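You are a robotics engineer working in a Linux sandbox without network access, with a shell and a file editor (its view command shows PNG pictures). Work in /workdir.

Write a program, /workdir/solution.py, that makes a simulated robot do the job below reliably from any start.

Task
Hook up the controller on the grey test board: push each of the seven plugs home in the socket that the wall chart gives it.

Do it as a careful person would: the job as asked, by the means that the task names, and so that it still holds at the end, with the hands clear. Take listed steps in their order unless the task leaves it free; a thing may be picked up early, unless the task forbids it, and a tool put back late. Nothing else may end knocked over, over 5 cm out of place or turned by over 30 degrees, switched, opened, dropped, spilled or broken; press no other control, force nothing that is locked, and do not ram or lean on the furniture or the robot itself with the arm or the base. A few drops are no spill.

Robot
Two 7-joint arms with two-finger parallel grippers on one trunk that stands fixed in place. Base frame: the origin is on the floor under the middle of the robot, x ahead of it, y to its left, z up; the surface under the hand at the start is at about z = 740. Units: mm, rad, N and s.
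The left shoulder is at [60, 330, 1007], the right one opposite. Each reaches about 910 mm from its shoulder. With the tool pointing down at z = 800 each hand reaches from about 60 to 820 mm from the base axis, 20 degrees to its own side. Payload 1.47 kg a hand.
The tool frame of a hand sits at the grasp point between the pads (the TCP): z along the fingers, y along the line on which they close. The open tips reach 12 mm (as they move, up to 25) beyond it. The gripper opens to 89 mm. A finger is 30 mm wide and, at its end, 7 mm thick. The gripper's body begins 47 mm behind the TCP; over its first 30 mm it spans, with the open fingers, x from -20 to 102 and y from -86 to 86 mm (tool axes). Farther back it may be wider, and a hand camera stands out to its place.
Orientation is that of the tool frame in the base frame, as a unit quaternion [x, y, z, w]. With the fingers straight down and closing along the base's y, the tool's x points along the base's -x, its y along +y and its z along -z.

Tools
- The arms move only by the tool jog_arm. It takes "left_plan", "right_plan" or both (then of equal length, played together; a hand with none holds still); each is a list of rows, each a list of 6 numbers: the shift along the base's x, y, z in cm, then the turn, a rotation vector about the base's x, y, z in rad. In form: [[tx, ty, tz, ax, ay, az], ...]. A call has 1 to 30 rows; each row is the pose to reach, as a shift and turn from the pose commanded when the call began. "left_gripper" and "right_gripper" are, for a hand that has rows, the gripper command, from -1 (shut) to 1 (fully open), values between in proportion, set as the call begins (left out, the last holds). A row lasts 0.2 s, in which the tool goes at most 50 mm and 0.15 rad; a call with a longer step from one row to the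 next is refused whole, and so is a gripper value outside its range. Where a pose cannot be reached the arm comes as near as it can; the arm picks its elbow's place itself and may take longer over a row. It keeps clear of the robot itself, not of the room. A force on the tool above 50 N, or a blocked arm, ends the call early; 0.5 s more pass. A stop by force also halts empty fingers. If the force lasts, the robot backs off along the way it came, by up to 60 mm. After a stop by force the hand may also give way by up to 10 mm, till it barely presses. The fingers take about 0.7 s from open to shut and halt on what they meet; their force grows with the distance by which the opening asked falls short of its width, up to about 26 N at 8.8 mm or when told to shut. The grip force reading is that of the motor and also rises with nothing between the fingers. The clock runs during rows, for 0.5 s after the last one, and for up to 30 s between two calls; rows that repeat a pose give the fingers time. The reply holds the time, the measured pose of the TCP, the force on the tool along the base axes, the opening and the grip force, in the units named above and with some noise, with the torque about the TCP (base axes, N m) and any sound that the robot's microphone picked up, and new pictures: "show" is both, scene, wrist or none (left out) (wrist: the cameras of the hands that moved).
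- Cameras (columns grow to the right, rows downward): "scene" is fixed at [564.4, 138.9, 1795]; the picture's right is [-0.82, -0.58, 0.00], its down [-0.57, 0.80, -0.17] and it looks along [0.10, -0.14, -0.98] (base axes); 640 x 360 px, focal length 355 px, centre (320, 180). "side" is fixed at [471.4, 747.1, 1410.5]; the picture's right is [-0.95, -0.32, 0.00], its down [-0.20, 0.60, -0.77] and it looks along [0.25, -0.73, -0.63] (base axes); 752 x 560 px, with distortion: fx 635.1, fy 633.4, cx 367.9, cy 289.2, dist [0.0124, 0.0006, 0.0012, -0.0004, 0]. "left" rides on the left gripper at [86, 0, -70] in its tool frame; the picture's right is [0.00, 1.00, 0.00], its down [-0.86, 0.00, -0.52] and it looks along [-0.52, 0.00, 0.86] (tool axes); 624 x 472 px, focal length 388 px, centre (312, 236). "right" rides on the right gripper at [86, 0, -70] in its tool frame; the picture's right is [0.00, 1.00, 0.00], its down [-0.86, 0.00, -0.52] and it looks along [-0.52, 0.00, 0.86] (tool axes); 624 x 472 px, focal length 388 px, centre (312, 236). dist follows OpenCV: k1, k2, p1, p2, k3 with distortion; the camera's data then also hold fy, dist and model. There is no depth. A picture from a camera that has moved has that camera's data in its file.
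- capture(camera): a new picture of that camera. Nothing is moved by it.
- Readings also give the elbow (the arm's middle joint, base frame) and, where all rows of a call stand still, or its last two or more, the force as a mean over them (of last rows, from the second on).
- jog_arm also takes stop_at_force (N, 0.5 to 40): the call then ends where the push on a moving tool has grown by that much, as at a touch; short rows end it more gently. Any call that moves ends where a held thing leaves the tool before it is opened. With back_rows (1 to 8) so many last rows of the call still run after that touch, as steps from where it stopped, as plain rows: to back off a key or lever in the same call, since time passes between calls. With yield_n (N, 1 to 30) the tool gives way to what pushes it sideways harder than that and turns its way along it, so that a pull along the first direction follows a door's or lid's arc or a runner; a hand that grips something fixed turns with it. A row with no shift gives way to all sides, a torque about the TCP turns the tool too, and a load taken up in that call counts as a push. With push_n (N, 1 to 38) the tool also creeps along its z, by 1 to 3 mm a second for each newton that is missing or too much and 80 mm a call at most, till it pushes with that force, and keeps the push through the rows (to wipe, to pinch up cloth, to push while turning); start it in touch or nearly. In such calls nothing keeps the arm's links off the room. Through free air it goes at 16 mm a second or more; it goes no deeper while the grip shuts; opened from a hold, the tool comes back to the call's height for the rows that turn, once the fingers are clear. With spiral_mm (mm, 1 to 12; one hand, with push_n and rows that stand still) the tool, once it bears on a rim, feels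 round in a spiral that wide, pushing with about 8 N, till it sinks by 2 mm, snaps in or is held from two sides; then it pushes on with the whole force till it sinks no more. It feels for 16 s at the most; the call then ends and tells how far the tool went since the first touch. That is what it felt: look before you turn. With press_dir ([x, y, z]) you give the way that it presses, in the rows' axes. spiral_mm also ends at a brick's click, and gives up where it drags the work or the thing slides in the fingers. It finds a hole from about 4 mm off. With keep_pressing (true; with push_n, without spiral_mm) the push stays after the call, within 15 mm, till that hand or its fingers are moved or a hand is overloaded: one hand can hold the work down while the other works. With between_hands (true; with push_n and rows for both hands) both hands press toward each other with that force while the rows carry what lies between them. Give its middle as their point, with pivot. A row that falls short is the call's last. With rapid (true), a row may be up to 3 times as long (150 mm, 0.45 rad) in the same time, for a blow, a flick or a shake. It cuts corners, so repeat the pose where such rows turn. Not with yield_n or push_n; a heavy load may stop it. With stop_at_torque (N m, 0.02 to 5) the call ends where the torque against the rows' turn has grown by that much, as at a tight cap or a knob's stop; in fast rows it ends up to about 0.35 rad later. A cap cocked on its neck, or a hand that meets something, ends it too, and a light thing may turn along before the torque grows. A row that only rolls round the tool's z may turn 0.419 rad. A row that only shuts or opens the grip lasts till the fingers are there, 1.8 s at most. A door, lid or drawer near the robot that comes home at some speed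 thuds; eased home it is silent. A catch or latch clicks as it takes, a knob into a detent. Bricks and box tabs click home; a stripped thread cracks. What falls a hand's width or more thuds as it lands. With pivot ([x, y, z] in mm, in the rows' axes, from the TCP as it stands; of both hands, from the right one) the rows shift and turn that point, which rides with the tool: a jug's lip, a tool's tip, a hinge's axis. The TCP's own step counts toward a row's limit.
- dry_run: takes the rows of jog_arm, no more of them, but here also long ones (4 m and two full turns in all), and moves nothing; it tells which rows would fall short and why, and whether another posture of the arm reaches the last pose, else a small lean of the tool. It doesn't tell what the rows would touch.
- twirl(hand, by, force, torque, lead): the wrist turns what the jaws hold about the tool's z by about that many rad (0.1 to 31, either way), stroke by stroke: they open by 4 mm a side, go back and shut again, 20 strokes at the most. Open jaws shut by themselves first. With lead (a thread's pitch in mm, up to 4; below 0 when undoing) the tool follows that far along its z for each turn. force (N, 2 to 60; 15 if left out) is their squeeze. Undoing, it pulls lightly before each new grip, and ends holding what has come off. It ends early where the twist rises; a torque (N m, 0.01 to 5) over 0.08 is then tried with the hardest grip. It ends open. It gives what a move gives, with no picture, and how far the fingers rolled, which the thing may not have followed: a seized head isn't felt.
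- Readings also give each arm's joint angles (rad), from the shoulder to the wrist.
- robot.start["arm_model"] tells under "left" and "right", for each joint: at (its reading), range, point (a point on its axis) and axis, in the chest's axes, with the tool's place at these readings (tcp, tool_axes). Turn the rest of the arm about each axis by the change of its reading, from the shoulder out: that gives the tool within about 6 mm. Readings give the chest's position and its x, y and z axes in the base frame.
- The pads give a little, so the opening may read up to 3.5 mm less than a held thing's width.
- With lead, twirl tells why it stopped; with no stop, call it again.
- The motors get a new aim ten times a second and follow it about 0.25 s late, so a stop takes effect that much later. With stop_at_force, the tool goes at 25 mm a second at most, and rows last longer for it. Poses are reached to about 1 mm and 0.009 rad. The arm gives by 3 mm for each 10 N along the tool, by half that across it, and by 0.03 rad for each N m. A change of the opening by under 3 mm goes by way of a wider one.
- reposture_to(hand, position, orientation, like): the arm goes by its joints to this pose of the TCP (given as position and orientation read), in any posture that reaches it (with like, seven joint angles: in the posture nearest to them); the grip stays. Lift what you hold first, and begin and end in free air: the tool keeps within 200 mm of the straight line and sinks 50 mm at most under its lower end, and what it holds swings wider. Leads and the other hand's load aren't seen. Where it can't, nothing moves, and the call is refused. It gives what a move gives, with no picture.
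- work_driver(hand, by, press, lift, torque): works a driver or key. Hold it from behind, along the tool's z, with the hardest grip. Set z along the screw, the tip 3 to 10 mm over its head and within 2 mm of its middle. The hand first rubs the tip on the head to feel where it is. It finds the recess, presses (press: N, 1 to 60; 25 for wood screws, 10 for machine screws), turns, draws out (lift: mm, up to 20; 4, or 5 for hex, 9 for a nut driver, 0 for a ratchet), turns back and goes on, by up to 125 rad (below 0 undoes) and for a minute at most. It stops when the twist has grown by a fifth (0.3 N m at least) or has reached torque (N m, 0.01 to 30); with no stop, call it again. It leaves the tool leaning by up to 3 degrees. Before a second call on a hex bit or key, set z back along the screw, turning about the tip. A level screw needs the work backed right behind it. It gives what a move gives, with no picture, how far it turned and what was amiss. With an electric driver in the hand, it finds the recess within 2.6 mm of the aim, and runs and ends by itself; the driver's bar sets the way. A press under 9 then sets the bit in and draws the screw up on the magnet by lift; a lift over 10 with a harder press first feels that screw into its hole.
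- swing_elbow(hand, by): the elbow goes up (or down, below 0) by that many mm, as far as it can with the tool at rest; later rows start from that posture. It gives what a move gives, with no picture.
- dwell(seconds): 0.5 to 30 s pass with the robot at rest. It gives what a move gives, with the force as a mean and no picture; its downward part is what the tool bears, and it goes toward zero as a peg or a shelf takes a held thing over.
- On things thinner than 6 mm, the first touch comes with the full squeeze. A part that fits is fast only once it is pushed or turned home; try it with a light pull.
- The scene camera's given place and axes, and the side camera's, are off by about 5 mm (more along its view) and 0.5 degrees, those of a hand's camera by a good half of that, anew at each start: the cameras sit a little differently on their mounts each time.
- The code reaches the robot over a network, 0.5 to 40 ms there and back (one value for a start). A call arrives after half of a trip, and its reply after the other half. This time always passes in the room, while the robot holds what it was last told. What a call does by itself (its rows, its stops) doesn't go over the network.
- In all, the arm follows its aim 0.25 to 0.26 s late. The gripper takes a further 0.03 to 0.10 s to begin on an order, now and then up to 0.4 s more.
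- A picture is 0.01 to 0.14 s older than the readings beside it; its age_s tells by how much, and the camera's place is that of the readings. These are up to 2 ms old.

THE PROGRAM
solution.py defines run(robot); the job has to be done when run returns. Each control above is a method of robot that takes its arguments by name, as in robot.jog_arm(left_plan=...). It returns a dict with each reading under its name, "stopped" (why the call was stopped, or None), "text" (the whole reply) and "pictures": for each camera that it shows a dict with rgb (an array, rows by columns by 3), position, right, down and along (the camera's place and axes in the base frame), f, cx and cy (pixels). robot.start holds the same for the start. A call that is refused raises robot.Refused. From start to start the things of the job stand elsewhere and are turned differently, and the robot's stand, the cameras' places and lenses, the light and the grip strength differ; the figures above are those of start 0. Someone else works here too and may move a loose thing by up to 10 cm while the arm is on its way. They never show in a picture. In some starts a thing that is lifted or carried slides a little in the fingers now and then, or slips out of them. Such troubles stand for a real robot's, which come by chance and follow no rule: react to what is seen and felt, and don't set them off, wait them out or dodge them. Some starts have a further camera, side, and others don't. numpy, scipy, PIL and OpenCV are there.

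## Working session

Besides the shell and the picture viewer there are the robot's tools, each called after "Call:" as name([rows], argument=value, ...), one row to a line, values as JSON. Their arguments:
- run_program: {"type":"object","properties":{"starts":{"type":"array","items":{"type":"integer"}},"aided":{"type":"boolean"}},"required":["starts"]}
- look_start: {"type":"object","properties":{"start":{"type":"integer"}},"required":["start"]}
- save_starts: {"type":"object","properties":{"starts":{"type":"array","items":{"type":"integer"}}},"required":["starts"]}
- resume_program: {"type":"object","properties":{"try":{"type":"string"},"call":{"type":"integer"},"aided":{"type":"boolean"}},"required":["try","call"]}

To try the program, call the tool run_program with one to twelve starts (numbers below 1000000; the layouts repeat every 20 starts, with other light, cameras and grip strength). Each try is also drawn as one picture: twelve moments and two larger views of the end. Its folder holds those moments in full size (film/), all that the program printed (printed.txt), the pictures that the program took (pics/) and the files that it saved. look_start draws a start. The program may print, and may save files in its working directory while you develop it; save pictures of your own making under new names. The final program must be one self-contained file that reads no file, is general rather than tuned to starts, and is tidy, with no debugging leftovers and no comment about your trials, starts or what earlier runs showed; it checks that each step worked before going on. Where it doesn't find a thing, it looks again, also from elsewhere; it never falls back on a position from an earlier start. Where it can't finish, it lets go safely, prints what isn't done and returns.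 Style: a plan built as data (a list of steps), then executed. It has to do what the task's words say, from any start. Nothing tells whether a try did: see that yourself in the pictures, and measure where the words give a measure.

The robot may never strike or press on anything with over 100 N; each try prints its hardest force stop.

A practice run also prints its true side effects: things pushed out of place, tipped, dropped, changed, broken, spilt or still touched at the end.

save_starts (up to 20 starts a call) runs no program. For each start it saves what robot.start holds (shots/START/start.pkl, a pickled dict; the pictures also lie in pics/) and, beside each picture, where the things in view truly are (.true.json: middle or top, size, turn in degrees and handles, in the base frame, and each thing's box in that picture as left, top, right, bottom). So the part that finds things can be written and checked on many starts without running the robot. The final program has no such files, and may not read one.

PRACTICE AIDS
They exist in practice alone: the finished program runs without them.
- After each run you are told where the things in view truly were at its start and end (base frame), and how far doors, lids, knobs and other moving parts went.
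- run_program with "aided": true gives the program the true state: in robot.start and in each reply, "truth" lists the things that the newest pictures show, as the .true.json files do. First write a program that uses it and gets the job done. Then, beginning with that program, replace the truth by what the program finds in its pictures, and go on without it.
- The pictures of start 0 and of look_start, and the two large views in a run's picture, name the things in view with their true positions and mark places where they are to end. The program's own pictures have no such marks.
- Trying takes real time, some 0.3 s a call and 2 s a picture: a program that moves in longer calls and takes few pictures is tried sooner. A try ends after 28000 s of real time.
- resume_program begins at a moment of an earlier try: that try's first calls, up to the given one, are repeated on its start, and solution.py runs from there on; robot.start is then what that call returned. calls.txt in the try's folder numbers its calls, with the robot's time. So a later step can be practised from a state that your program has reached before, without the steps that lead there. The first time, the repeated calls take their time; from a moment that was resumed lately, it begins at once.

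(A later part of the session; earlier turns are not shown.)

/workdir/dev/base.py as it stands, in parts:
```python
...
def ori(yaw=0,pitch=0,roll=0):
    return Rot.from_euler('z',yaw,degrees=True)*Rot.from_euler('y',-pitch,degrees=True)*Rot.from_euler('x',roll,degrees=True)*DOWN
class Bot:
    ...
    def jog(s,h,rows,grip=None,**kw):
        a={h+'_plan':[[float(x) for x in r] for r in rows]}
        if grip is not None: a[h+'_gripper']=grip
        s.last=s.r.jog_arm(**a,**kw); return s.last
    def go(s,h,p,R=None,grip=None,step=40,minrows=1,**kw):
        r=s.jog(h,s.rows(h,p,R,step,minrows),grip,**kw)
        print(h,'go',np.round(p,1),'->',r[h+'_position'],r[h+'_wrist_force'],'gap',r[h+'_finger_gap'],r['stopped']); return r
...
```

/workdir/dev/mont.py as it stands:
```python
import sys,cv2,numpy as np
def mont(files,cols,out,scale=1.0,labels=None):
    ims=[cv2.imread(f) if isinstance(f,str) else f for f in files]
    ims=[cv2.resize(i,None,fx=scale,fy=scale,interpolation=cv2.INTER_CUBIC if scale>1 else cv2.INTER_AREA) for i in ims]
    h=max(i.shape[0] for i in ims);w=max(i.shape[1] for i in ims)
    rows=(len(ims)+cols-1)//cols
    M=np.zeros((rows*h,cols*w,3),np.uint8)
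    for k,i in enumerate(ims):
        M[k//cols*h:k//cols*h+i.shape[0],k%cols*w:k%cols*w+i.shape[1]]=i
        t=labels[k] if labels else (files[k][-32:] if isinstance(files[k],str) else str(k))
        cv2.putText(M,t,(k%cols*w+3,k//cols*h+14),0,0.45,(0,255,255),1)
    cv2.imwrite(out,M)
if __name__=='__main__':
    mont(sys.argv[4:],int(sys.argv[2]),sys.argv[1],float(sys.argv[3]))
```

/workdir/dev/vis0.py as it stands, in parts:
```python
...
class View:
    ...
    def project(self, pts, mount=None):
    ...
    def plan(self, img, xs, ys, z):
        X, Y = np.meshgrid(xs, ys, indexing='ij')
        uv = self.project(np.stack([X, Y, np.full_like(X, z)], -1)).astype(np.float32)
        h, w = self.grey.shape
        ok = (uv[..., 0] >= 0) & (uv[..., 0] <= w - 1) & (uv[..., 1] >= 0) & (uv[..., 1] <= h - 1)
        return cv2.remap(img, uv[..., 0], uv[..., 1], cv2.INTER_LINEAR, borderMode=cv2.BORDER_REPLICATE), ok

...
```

View /workdir/dev/m1.png

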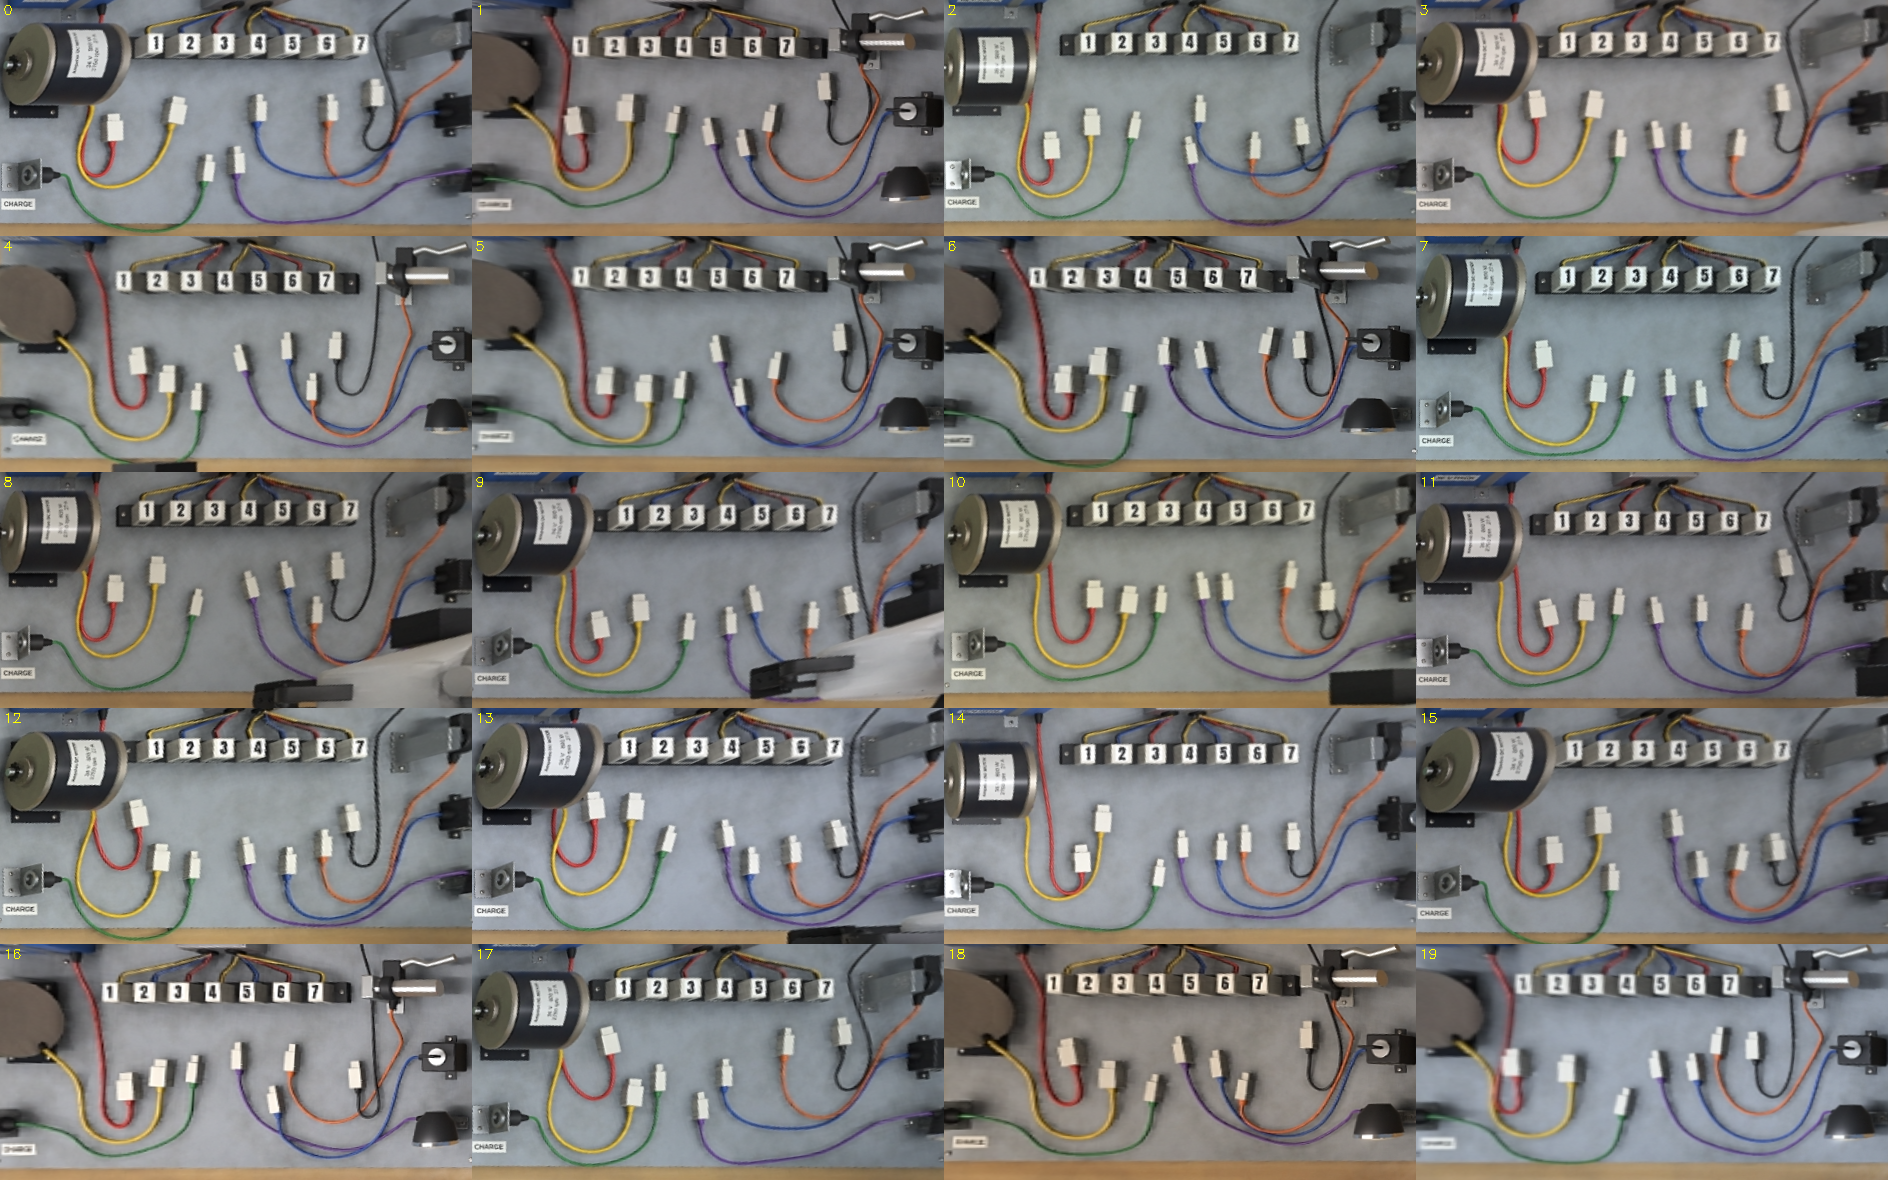

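```bash
cd /workdir; cat > dev/t4.py <<'E'
import sys,pickle,time,json; sys.path.insert(0,'dev')
exec(open('dev/vis0.py').read())
np.set_printoptions(precision=2,suppress=True,linewidth=200)
from collections import defaultdict
D=defaultdict(list)
for s in range(20):
    st=pickle.load(open(f'shots/{s}/start.pkl','rb'))
    for c in ('left','right'):
        v=View(st['pictures'][c]); L=np.log(cv2.GaussianBlur(v.rgb.astype(np.float32),(0,0),0.6)+10)
        T=[t for t in json.load(open(f'shots/{s}/pics/000_{c}.true.json'))['things'] if 'plug' in t['name']]
        if len(T)<3: continue
        cy=np.mean([t['centre'][1] for t in T])
        im,ok=v.plan(L,np.arange(480,640,2.),np.arange(cy-120,cy+120,2.),744); B=np.median(im[ok],0); D['board'].append(B-[B[1],0,B[1]])
        for t in T:
            yaw=np.radians(t['yaw']+90); d=np.array([np.cos(yaw),np.sin(yaw),0]); p=np.array(t['centre'])
            u,w=v.project(p-5*d+[0,0,6]); 
            if not(12<u<610 and 20<w<290): continue
            pa=L[int(w)-5:int(w)+6,int(u)-5:int(u)+6].reshape(-1,3); wh=np.median(pa[np.argsort(pa.sum(1))[-30:]],0); D['white'].append(wh-B)
            u,w=v.project(p-25*d); pa=L[int(w)-5:int(w)+6,int(u)-5:int(u)+6].reshape(-1,3)-B
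            sat=pa.max(1)-pa.min(1) if 'black' not in t['name'] else -pa.sum(1)
            D[t['name']].append(np.median(pa[np.argsort(sat)[-12:]],0))
for k,a in D.items():
    a=np.array(a); f=np.c_[a.mean(1),a[:,0]-a[:,1],a[:,2]-a[:,1]]
    if k=='board': f=np.c_[np.exp(a[:,1])-10,a[:,0],a[:,2]]
    x=a[:,0]-(a[:,1]+a[:,2])/2;y=(a[:,1]-a[:,2])*.866
    print(k,len(a),'lum',np.percentile(f[:,0],[2,50,98]),'r-g',np.percentile(f[:,1],[2,50,98]),'b-g',np.percentile(f[:,2],[2,50,98]),'hue',np.percentile(np.degrees(np.arctan2(y,x)),[2,50,98]),'sat',np.percentile(np.hypot(x,y),[2,50,98]))
E
python3 dev/t4.py
```

```text
board 40 lum [116.34 147.48 172.62] r-g [-0.08 -0.02  0.02] b-g [-0.05  0.01  0.09] hue [119.35 120.36 121.46] sat [4.85 5.06 5.2 ]
white 200 lum [0.33 0.37 0.42] r-g [0.03 0.04 0.05] b-g [-0.08 -0.07 -0.06] hue [36.23 39.34 43.25] sat [0.09 0.1  0.12]
red lead plug 16 lum [-1.03 -0.6  -0.46] r-g [0.54 1.09 1.18] b-g [-0.11 -0.09 -0.06] hue [2.97 4.12 6.58] sat [0.57 1.14 1.24]
yellow lead plug 26 lum [-0.79 -0.16 -0.04] r-g [0.18 0.21 0.23] b-g [-1.21 -1.11 -0.77] hue [49.19 51.3  51.93] sat [0.87 1.23 1.33]
green lead plug 37 lum [-1.04 -0.7  -0.43] r-g [-0.67 -0.59 -0.4 ] b-g [-0.56 -0.51 -0.35] hue [124.07 127.78 130.67] sat [0.38 0.55 0.62]
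purple lead plug 33 lum [-0.74 -0.53 -0.31] r-g [0.31 0.39 0.44] b-g [0.52 0.64 0.71] hue [-84.3  -82.37 -80.6 ] sat [0.46 0.56 0.62]
blue lead plug 35 lum [-0.84 -0.63 -0.45] r-g [-0.39 -0.35 -0.25] b-g [0.51 0.57 0.61] hue [-143.37 -141.81 -138.63] sat [0.68 0.81 0.88]
orange lead plug 33 lum [-0.67 -0.46 -0.23] r-g [0.63 0.7  0.73] b-g [-0.74 -0.62 -0.48] hue [25.43 28.34 30.58] sat [0.97 1.13 1.26]
black lead plug 20 lum [-1.59 -1.36 -1.05] r-g [-0.01  0.02  0.05] b-g [-0.04 -0.    0.02] hue [-128.6     8.22   61.91] sat [0.01 0.03 0.08]
```

```bash
cd /workdir; cat dev/base.py > solution.py; cat >> solution.py <<'E'
def run(robot):
    b=Bot(robot); h='left'
    b.go('right',[420,-330,1020],ori())
    b.go(h,[560,380,1000],ori(-90+14),minrows=12)
    b.go(h,[560,430,1060],ori(-90+14))
    out=[]
    for gap in (88.8,36,22,0):
        r=b.jog(h,[[0]*6]*5,gap/44.4-1); out.append((dict(r),robot.capture(camera='side')['pictures']['side']))
    b.go(h,[560,430,1060],ori(14),minrows=12); r=b.jog(h,[[0]*6]*2); out.append((dict(r),robot.capture(camera='side')['pictures']['side']))
    pickle.dump(out,open('grip.pkl','wb'))
    for h,y in (('left',130),('right',-60)):
        b.go(h,[620,y,850],ori())
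        for yaw in (20,40,60,80,100,130):
            rows=b.rows(h,[620,y,771],ori(yaw))
            print(h,yaw,robot.dry_run(**{h+'_plan':[[float(x) for x in r] for r in rows]})['text'][:250])
        b.go(h,[420,330 if h=='left' else -330,1020],ori())
    h='left'; b.go(h,[620,130,850],ori())
    for x in (560,620,680):
        for y in (-40,-60,-80,-100,-120,-140,-160,-180,-200):
            rows=b.rows(h,[x,y,785],ori(0))
            t=robot.dry_run(**{h+'_plan':[[float(x) for x in r] for r in rows]})['text']
            if 'every' not in t: print(x,y,np.hypot(x-60,y-330),t[:120]); break
E
```

```text
(no output)
```

Call:
run_program(starts=[0], aided=true)

```text
start 0: the program ran to its end; ended at 31 s after 36 calls; force stops 0; side effects: none; picture: runs/005_start0/film.png
truly, at the start (base frame, mm): red lead middle [625.0, 239.0, 749.0]; red lead plug middle [601.0, 217.0, 751.0], turned -88.0 degrees; yellow lead middle [562.0, 212.0, 751.0]; yellow lead plug middle [625.0, 130.0, 751.0], turned -101.0 degrees; green lead middle [486.0, 192.0, 749.0]; green lead plug middle [546.0, 85.0, 750.0], turned -97.0 degrees; purple lead middle [497.0, -91.0, 750.0]; purple lead plug middle [558.0, 43.0, 750.0], turned -88.0 degrees; blue lead middle [566.0, -103.0, 749.0]; blue lead plug middle [630.0, 13.0, 750.0], turned -90.0 degrees; orange lead middle [587.0, -155.0, 752.0]; orange lead plug middle [631.0, -86.0, 750.0], turned -90.0 degrees; black lead middle [662.0, -166.0, 751.0]; black lead plug middle [652.0, -148.0, 750.0], turned -91.0 degrees; lithium cell middle [533.0, -377.0, 775.0], turned -90.0 degrees; lithium cell middle [599.0, -377.0, 775.0], turned -90.0 degrees
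truly, at the end (base frame, mm): red lead middle [625.0, 239.0, 749.0]; red lead plug middle [601.0, 217.0, 751.0], turned -88.0 degrees; yellow lead middle [562.0, 212.0, 751.0]; yellow lead plug middle [625.0, 130.0, 751.0], turned -101.0 degrees; green lead middle [486.0, 192.0, 749.0]; green lead plug middle [546.0, 85.0, 750.0], turned -97.0 degrees; purple lead middle [497.0, -91.0, 750.0]; purple lead plug middle [558.0, 43.0, 750.0], turned -88.0 degrees; blue lead middle [566.0, -103.0, 749.0]; blue lead plug middle [630.0, 13.0, 750.0], turned -90.0 degrees; orange lead middle [587.0, -155.0, 752.0]; orange lead plug middle [631.0, -86.0, 750.0], turned -90.0 degrees; black lead middle [662.0, -166.0, 751.0]; black lead plug middle [652.0, -148.0, 750.0], turned -91.0 degrees; lithium cell middle [533.0, -377.0, 775.0], turned -90.0 degrees; lithium cell middle [533.0, -441.0, 775.0], turned -90.0 degrees
right go [ 420 -330 1020] -> [418.9, -329.3, 1020.1] [0.0, -0.2, 0.4] gap 88.7 None
left go [ 560  380 1000] -> [513.6, 324.3, 1022.5] [-0.3, 1.1, 0.0] gap 88.8 None
left go [ 560  430 1060] -> [514.1, 323.2, 1022.5] [0.0, -0.3, 0.3] gap 88.8 None
left go [ 560  430 1060] -> [560.6, 428.9, 1059.6] [0.6, -0.1, -0.1] gap 0.0 None
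left go [620 130 850] -> [616.8, 131.0, 851.3] [0.1, -0.1, -0.2] gap 0.0 None
left 20 every row is in reach
left 40 every row is in reach
left 60 every row is in reach
left 80 every row is in reach
left 100 every row is in reach
left 130 every row is in reach
left go [ 420  330 1020] -> [422.4, 332.1, 1016.3] [-0.3, 0.5, 0.0] gap 0.0 None
right go [620 -60 850] -> [620.5, -59.2, 850.2] [0.1, -0.3, 0.2] gap 88.7 None
right 20 every row is in reach
right 40 every row is in reach
right 60 right hand would fall short: row 9 (row 9: joint 7 at its end (1 is at the shoulder); short by 5.0 mm and 0.052 rad; another posture of the arm reaches the last pose)
right 80 right hand would fall short: row 9, 10, 11 (row 9: joint 7 at its end (1 is at the shoulder); short by 9.0 mm and 0.157 rad; another posture of the arm reaches the last pose)
right 100 right hand would fall short: row 9, 10, 11, 12, 13, 14 (row 9: joint 7 at its end (1 is at the shoulder); short by 6.0 mm and 0.14 rad; another posture of the arm reaches the last pose)
right 130 right hand would fall short: row 9, 10, 11, 12, 13, 14, 15, 16, 17, 18 (row 9: joint 7 at its end (1 is at the shoulder); short by 5.0 mm and 0.157 rad; another posture of the arm reaches the last pose)
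right go [ 420 -330 1020] -> [421.3, -329.5, 1018.3] [0.4, -0.7, 0.9] gap 88.7 None
left go [620 130 850] -> [620.7, 127.4, 853.0] [0.2, 0.2, 0.4] gap 0.0 None
560 -80 646.6065264130884 left hand would fall short: row 6 (row 6: joint 1 at its end (1 is at the shoulder); short by 11.0 mm and 0.0 rad; anoth
620 -40 671.1929677819934 left hand would fall short: row 5 (row 5: joint 1 at its end (1 is at the shoulder); short by 8.0 mm and 0.0 rad; anothe
680 -40 722.0110802473879 left hand would fall short: row 4, 5 (row 4: joint 1 at its end (1 is at the shoulder); short by 15.0 mm and 0.0 rad; an
```

```bash
cd /workdir; cut -c1-230 runs/005_start0/printed.txt | grep -v " go "; python3 - <<'E'
import sys,pickle; sys.path.insert(0,'dev')
exec(open('dev/vis0.py').read())
from mont import mont
ims=[]
for k,(r,p) in enumerate(pickle.load(open('runs/005_start0/grip.pkl','rb'))):
    v=View(p); R=Rot.from_quat(r['left_orientation']); c=np.array(r['left_position'])
    Z,A=np.meshgrid(np.arange(-170,40,.5),np.arange(-90,90,.5)+(30 if k==4 else 0),indexing='ij')
    P=np.stack([A*(k==4),A*(k<4),Z],-1).reshape(-1,3)
    uv=v.project(R.apply(P)+c).reshape(Z.shape+(2,)).astype(np.float32)
    im=cv2.remap(v.rgb[:,:,::-1].copy(),uv[...,0],uv[...,1],cv2.INTER_CUBIC)
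    im[20::40,::2]=(0,0,255); im[::2,20::40]=(0,0,255); im[340,:]=(0,255,0); im[:,180 if k<4 else 120]=(0,255,0)
    ims.append(im)
mont(ims,5,'dev/m1.png')
E
```

```text
left 20 every row is in reach
left 40 every row is in reach
left 60 every row is in reach
left 80 every row is in reach
left 100 every row is in reach
left 130 every row is in reach
right 20 every row is in reach
right 40 every row is in reach
right 60 right hand would fall short: row 9 (row 9: joint 7 at its end (1 is at the shoulder); short by 5.0 mm and 0.052 rad; another posture of the arm reaches the last pose)
right 80 right hand would fall short: row 9, 10, 11 (row 9: joint 7 at its end (1 is at the shoulder); short by 9.0 mm and 0.157 rad; another posture of the arm reaches the last pose)
right 100 right hand would fall short: row 9, 10, 11, 12, 13, 14 (row 9: joint 7 at its end (1 is at the shoulder); short by 6.0 mm and 0.14 rad; another posture of the arm reaches the last pose)
right 130 right hand would fall short: row 9, 10, 11, 12, 13, 14, 15, 16, 17, 18 (row 9: joint 7 at its end (1 is at the shoulder); short by 5.0 mm and 0.157 rad; another posture of the arm reaches the last pose)
560 -80 646.6065264130884 left hand would fall short: row 6 (row 6: joint 1 at its end (1 is at the shoulder); short by 11.0 mm and 0.0 rad; anoth
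620 -40 671.1929677819934 left hand would fall short: row 5 (row 5: joint 1 at its end (1 is at the shoulder); short by 8.0 mm and 0.0 rad; anothe
680 -40 722.0110802473879 left hand would fall short: row 4, 5 (row 4: joint 1 at its end (1 is at the shoulder); short by 15.0 mm and 0.0 rad; an
```

View /workdir/dev/m1.png

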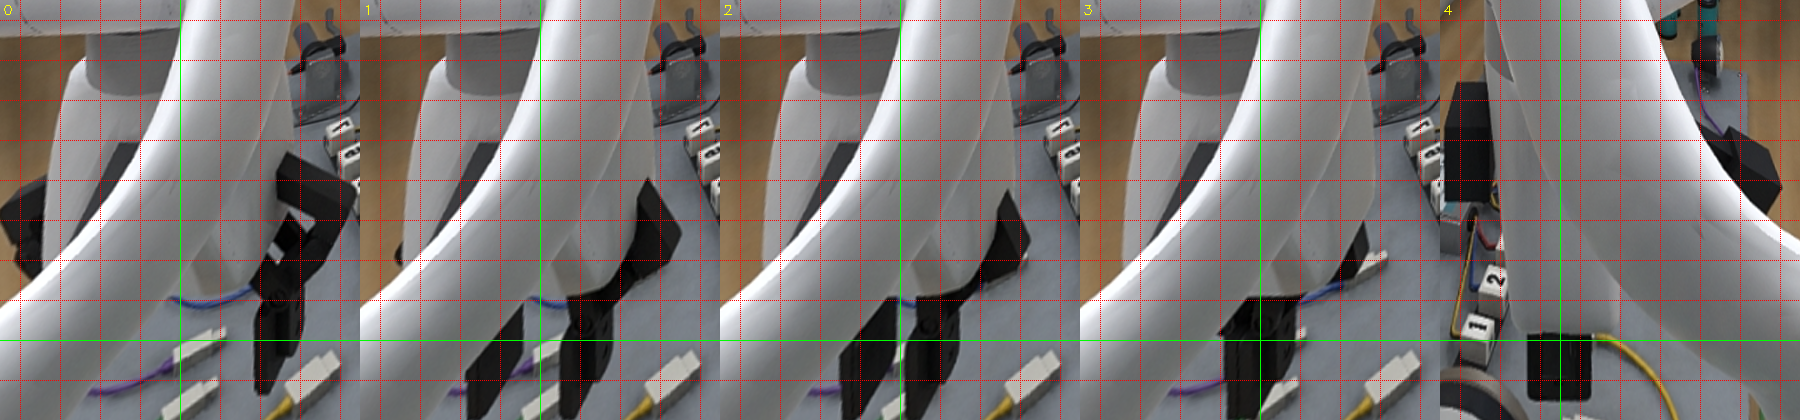

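```bash
cd /workdir; python3 - <<'E'
import sys,pickle; sys.path.insert(0,'dev')
exec(open('dev/vis0.py').read())
from mont import mont
for s in range(20):
    st=pickle.load(open(f'shots/{s}/start.pkl','rb')); print(s,st['left_joint angles'],st['right_joint angles'])
for r,p in pickle.load(open('runs/005_start0/grip.pkl','rb'))[::4]: print(r['left_joint angles'],r['left_elbow'])
def draw(pic,Y,mount=None):
    v=View(pic); im=v.rgb[:,:,::-1].copy()
    if mount is not None: v.mount=mount
    def line(P,c): cv2.polylines(im,[np.int32(v.project(P)*8)],False,c,1,cv2.LINE_AA,3)
    a=np.linspace(0,6.3,60)
    for y in (230,315): line(np.c_[668+50*np.cos(a),np.full(60,Y+y),798+50*np.sin(a)],(0,0,255))
    def box(x0,x1,y0,y1,z):
        for zz in (744,z): line(np.array([[x0,y0,zz],[x1,y0,zz],[x1,y1,zz],[x0,y1,zz],[x0,y0,zz]])+[0,Y,0],(0,255,0))
    box(470,800,-320,330,744); box(693,727,-162,162,754); box(670,745,-290,-232,810); box(598,648,-315,-268,800); box(500,560,-320,-270,810); box(760,815,-300,-195,820);box(752,815,190,300,812)
    return im
d=pickle.load(open('runs/003_start0/views.pkl','rb')); s1=pickle.load(open('shots/1/start.pkl','rb'));s0=pickle.load(open('shots/0/start.pkl','rb'))
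mont([draw(d[0][1]['pictures']['left'],40),draw(s0['pictures']['left'],40),draw(s0['pictures']['right'],40),draw(d[9][1]['pictures']['right'],40),draw(s1['pictures']['side'],40)[100:,100:724],draw(s0['pictures']['side'],40)[100:,100:724]],3,'dev/m1.png')
E
```

```text
0 [0.661, -0.347, -0.258, 2.066, -0.089, 1.414, -2.709] [1.398, -0.548, -0.852, 2.199, -0.414, 1.344, -2.419]
1 [1.073, -0.473, -0.407, 2.105, -0.182, 1.477, -2.417] [1.454, -0.326, -0.894, 2.108, -0.265, 1.253, -2.47]
2 [0.654, -0.391, -0.278, 2.175, -0.108, 1.346, -2.719] [1.456, -0.297, -0.859, 1.944, -0.227, 1.4, -2.484]
3 [0.937, -0.513, -0.726, 2.204, -0.34, 1.349, -2.786] [0.527, -0.094, -0.003, 1.958, 0.0, 1.276, -2.618]
4 [1.07, -0.464, -0.401, 2.086, -0.176, 1.489, -2.419] [1.435, -0.447, -0.885, 2.175, -0.356, 1.279, -2.436]
5 [0.665, -0.347, -0.278, 2.229, -0.098, 1.25, -2.707] [1.438, -0.428, -0.885, 2.157, -0.342, 1.281, -2.44]
6 [0.963, -0.176, -0.445, 1.991, -0.079, 1.311, -2.597] [1.354, -0.639, -0.791, 2.173, -0.442, 1.461, -2.417]
7 [0.923, -0.503, -0.309, 2.129, -0.147, 1.496, -2.478] [1.426, -0.475, -0.876, 2.178, -0.374, 1.3, -2.429]
8 [0.696, -0.25, -0.244, 2.061, -0.061, 1.323, -2.669] [1.499, -0.382, -0.885, 1.983, -0.298, 1.415, -2.443]
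9 [0.688, -0.229, -0.241, 2.155, -0.058, 1.21, -2.667] [1.393, -0.56, -0.838, 2.18, -0.414, 1.377, -2.419]
10 [0.661, -0.358, -0.264, 2.103, -0.093, 1.386, -2.71] [1.468, -0.459, -0.869, 2.061, -0.351, 1.4, -2.426]
11 [0.696, -0.234, -0.239, 2.073, -0.058, 1.297, -2.663] [0.728, -0.126, -0.225, 2.101, -0.031, 1.161, -2.625]
12 [1.145, -0.737, -0.653, 2.217, -0.421, 1.55, -2.503] [0.737, -0.134, -0.23, 2.053, -0.033, 1.22, -2.623]
13 [0.675, -0.272, -0.257, 2.21, -0.073, 1.197, -2.686] [1.723, -0.546, -1.239, 2.051, -0.532, 1.323, -2.463]
14 [0.693, -0.223, -0.237, 2.112, -0.056, 1.248, -2.662] [-1.159, 0.532, 1.564, 1.815, -0.546, 1.358, -2.611]
15 [1.389, -0.867, -0.775, 2.22, -0.564, 1.614, -2.344] [0.525, -0.075, 0.0, 2.051, 0.0, 1.166, -2.616]
16 [0.644, -0.405, -0.271, 2.121, -0.106, 1.414, -2.73] [0.836, -0.332, -0.194, 2.044, -0.063, 1.424, -2.478]
17 [1.087, -0.545, -0.421, 2.103, -0.213, 1.543, -2.414] [0.525, -0.101, -0.007, 1.957, 0.0, 1.286, -2.623]
18 [0.675, -0.276, -0.257, 2.217, -0.075, 1.192, -2.686] [1.468, -0.449, -0.862, 2.032, -0.34, 1.421, -2.431]
19 [0.658, -0.342, -0.251, 2.014, -0.084, 1.459, -2.712] [1.382, -0.583, -0.792, 2.091, -0.405, 1.491, -2.428]
[2.405, -1.78, -0.62, 1.827, -1.571, 2.536, -3.056] [298.2, 506.7, 989.0]
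[2.334, -1.637, -0.59, 1.532, -1.744, 2.538, -2.299] [282.7, 519.9, 1030.0]
```

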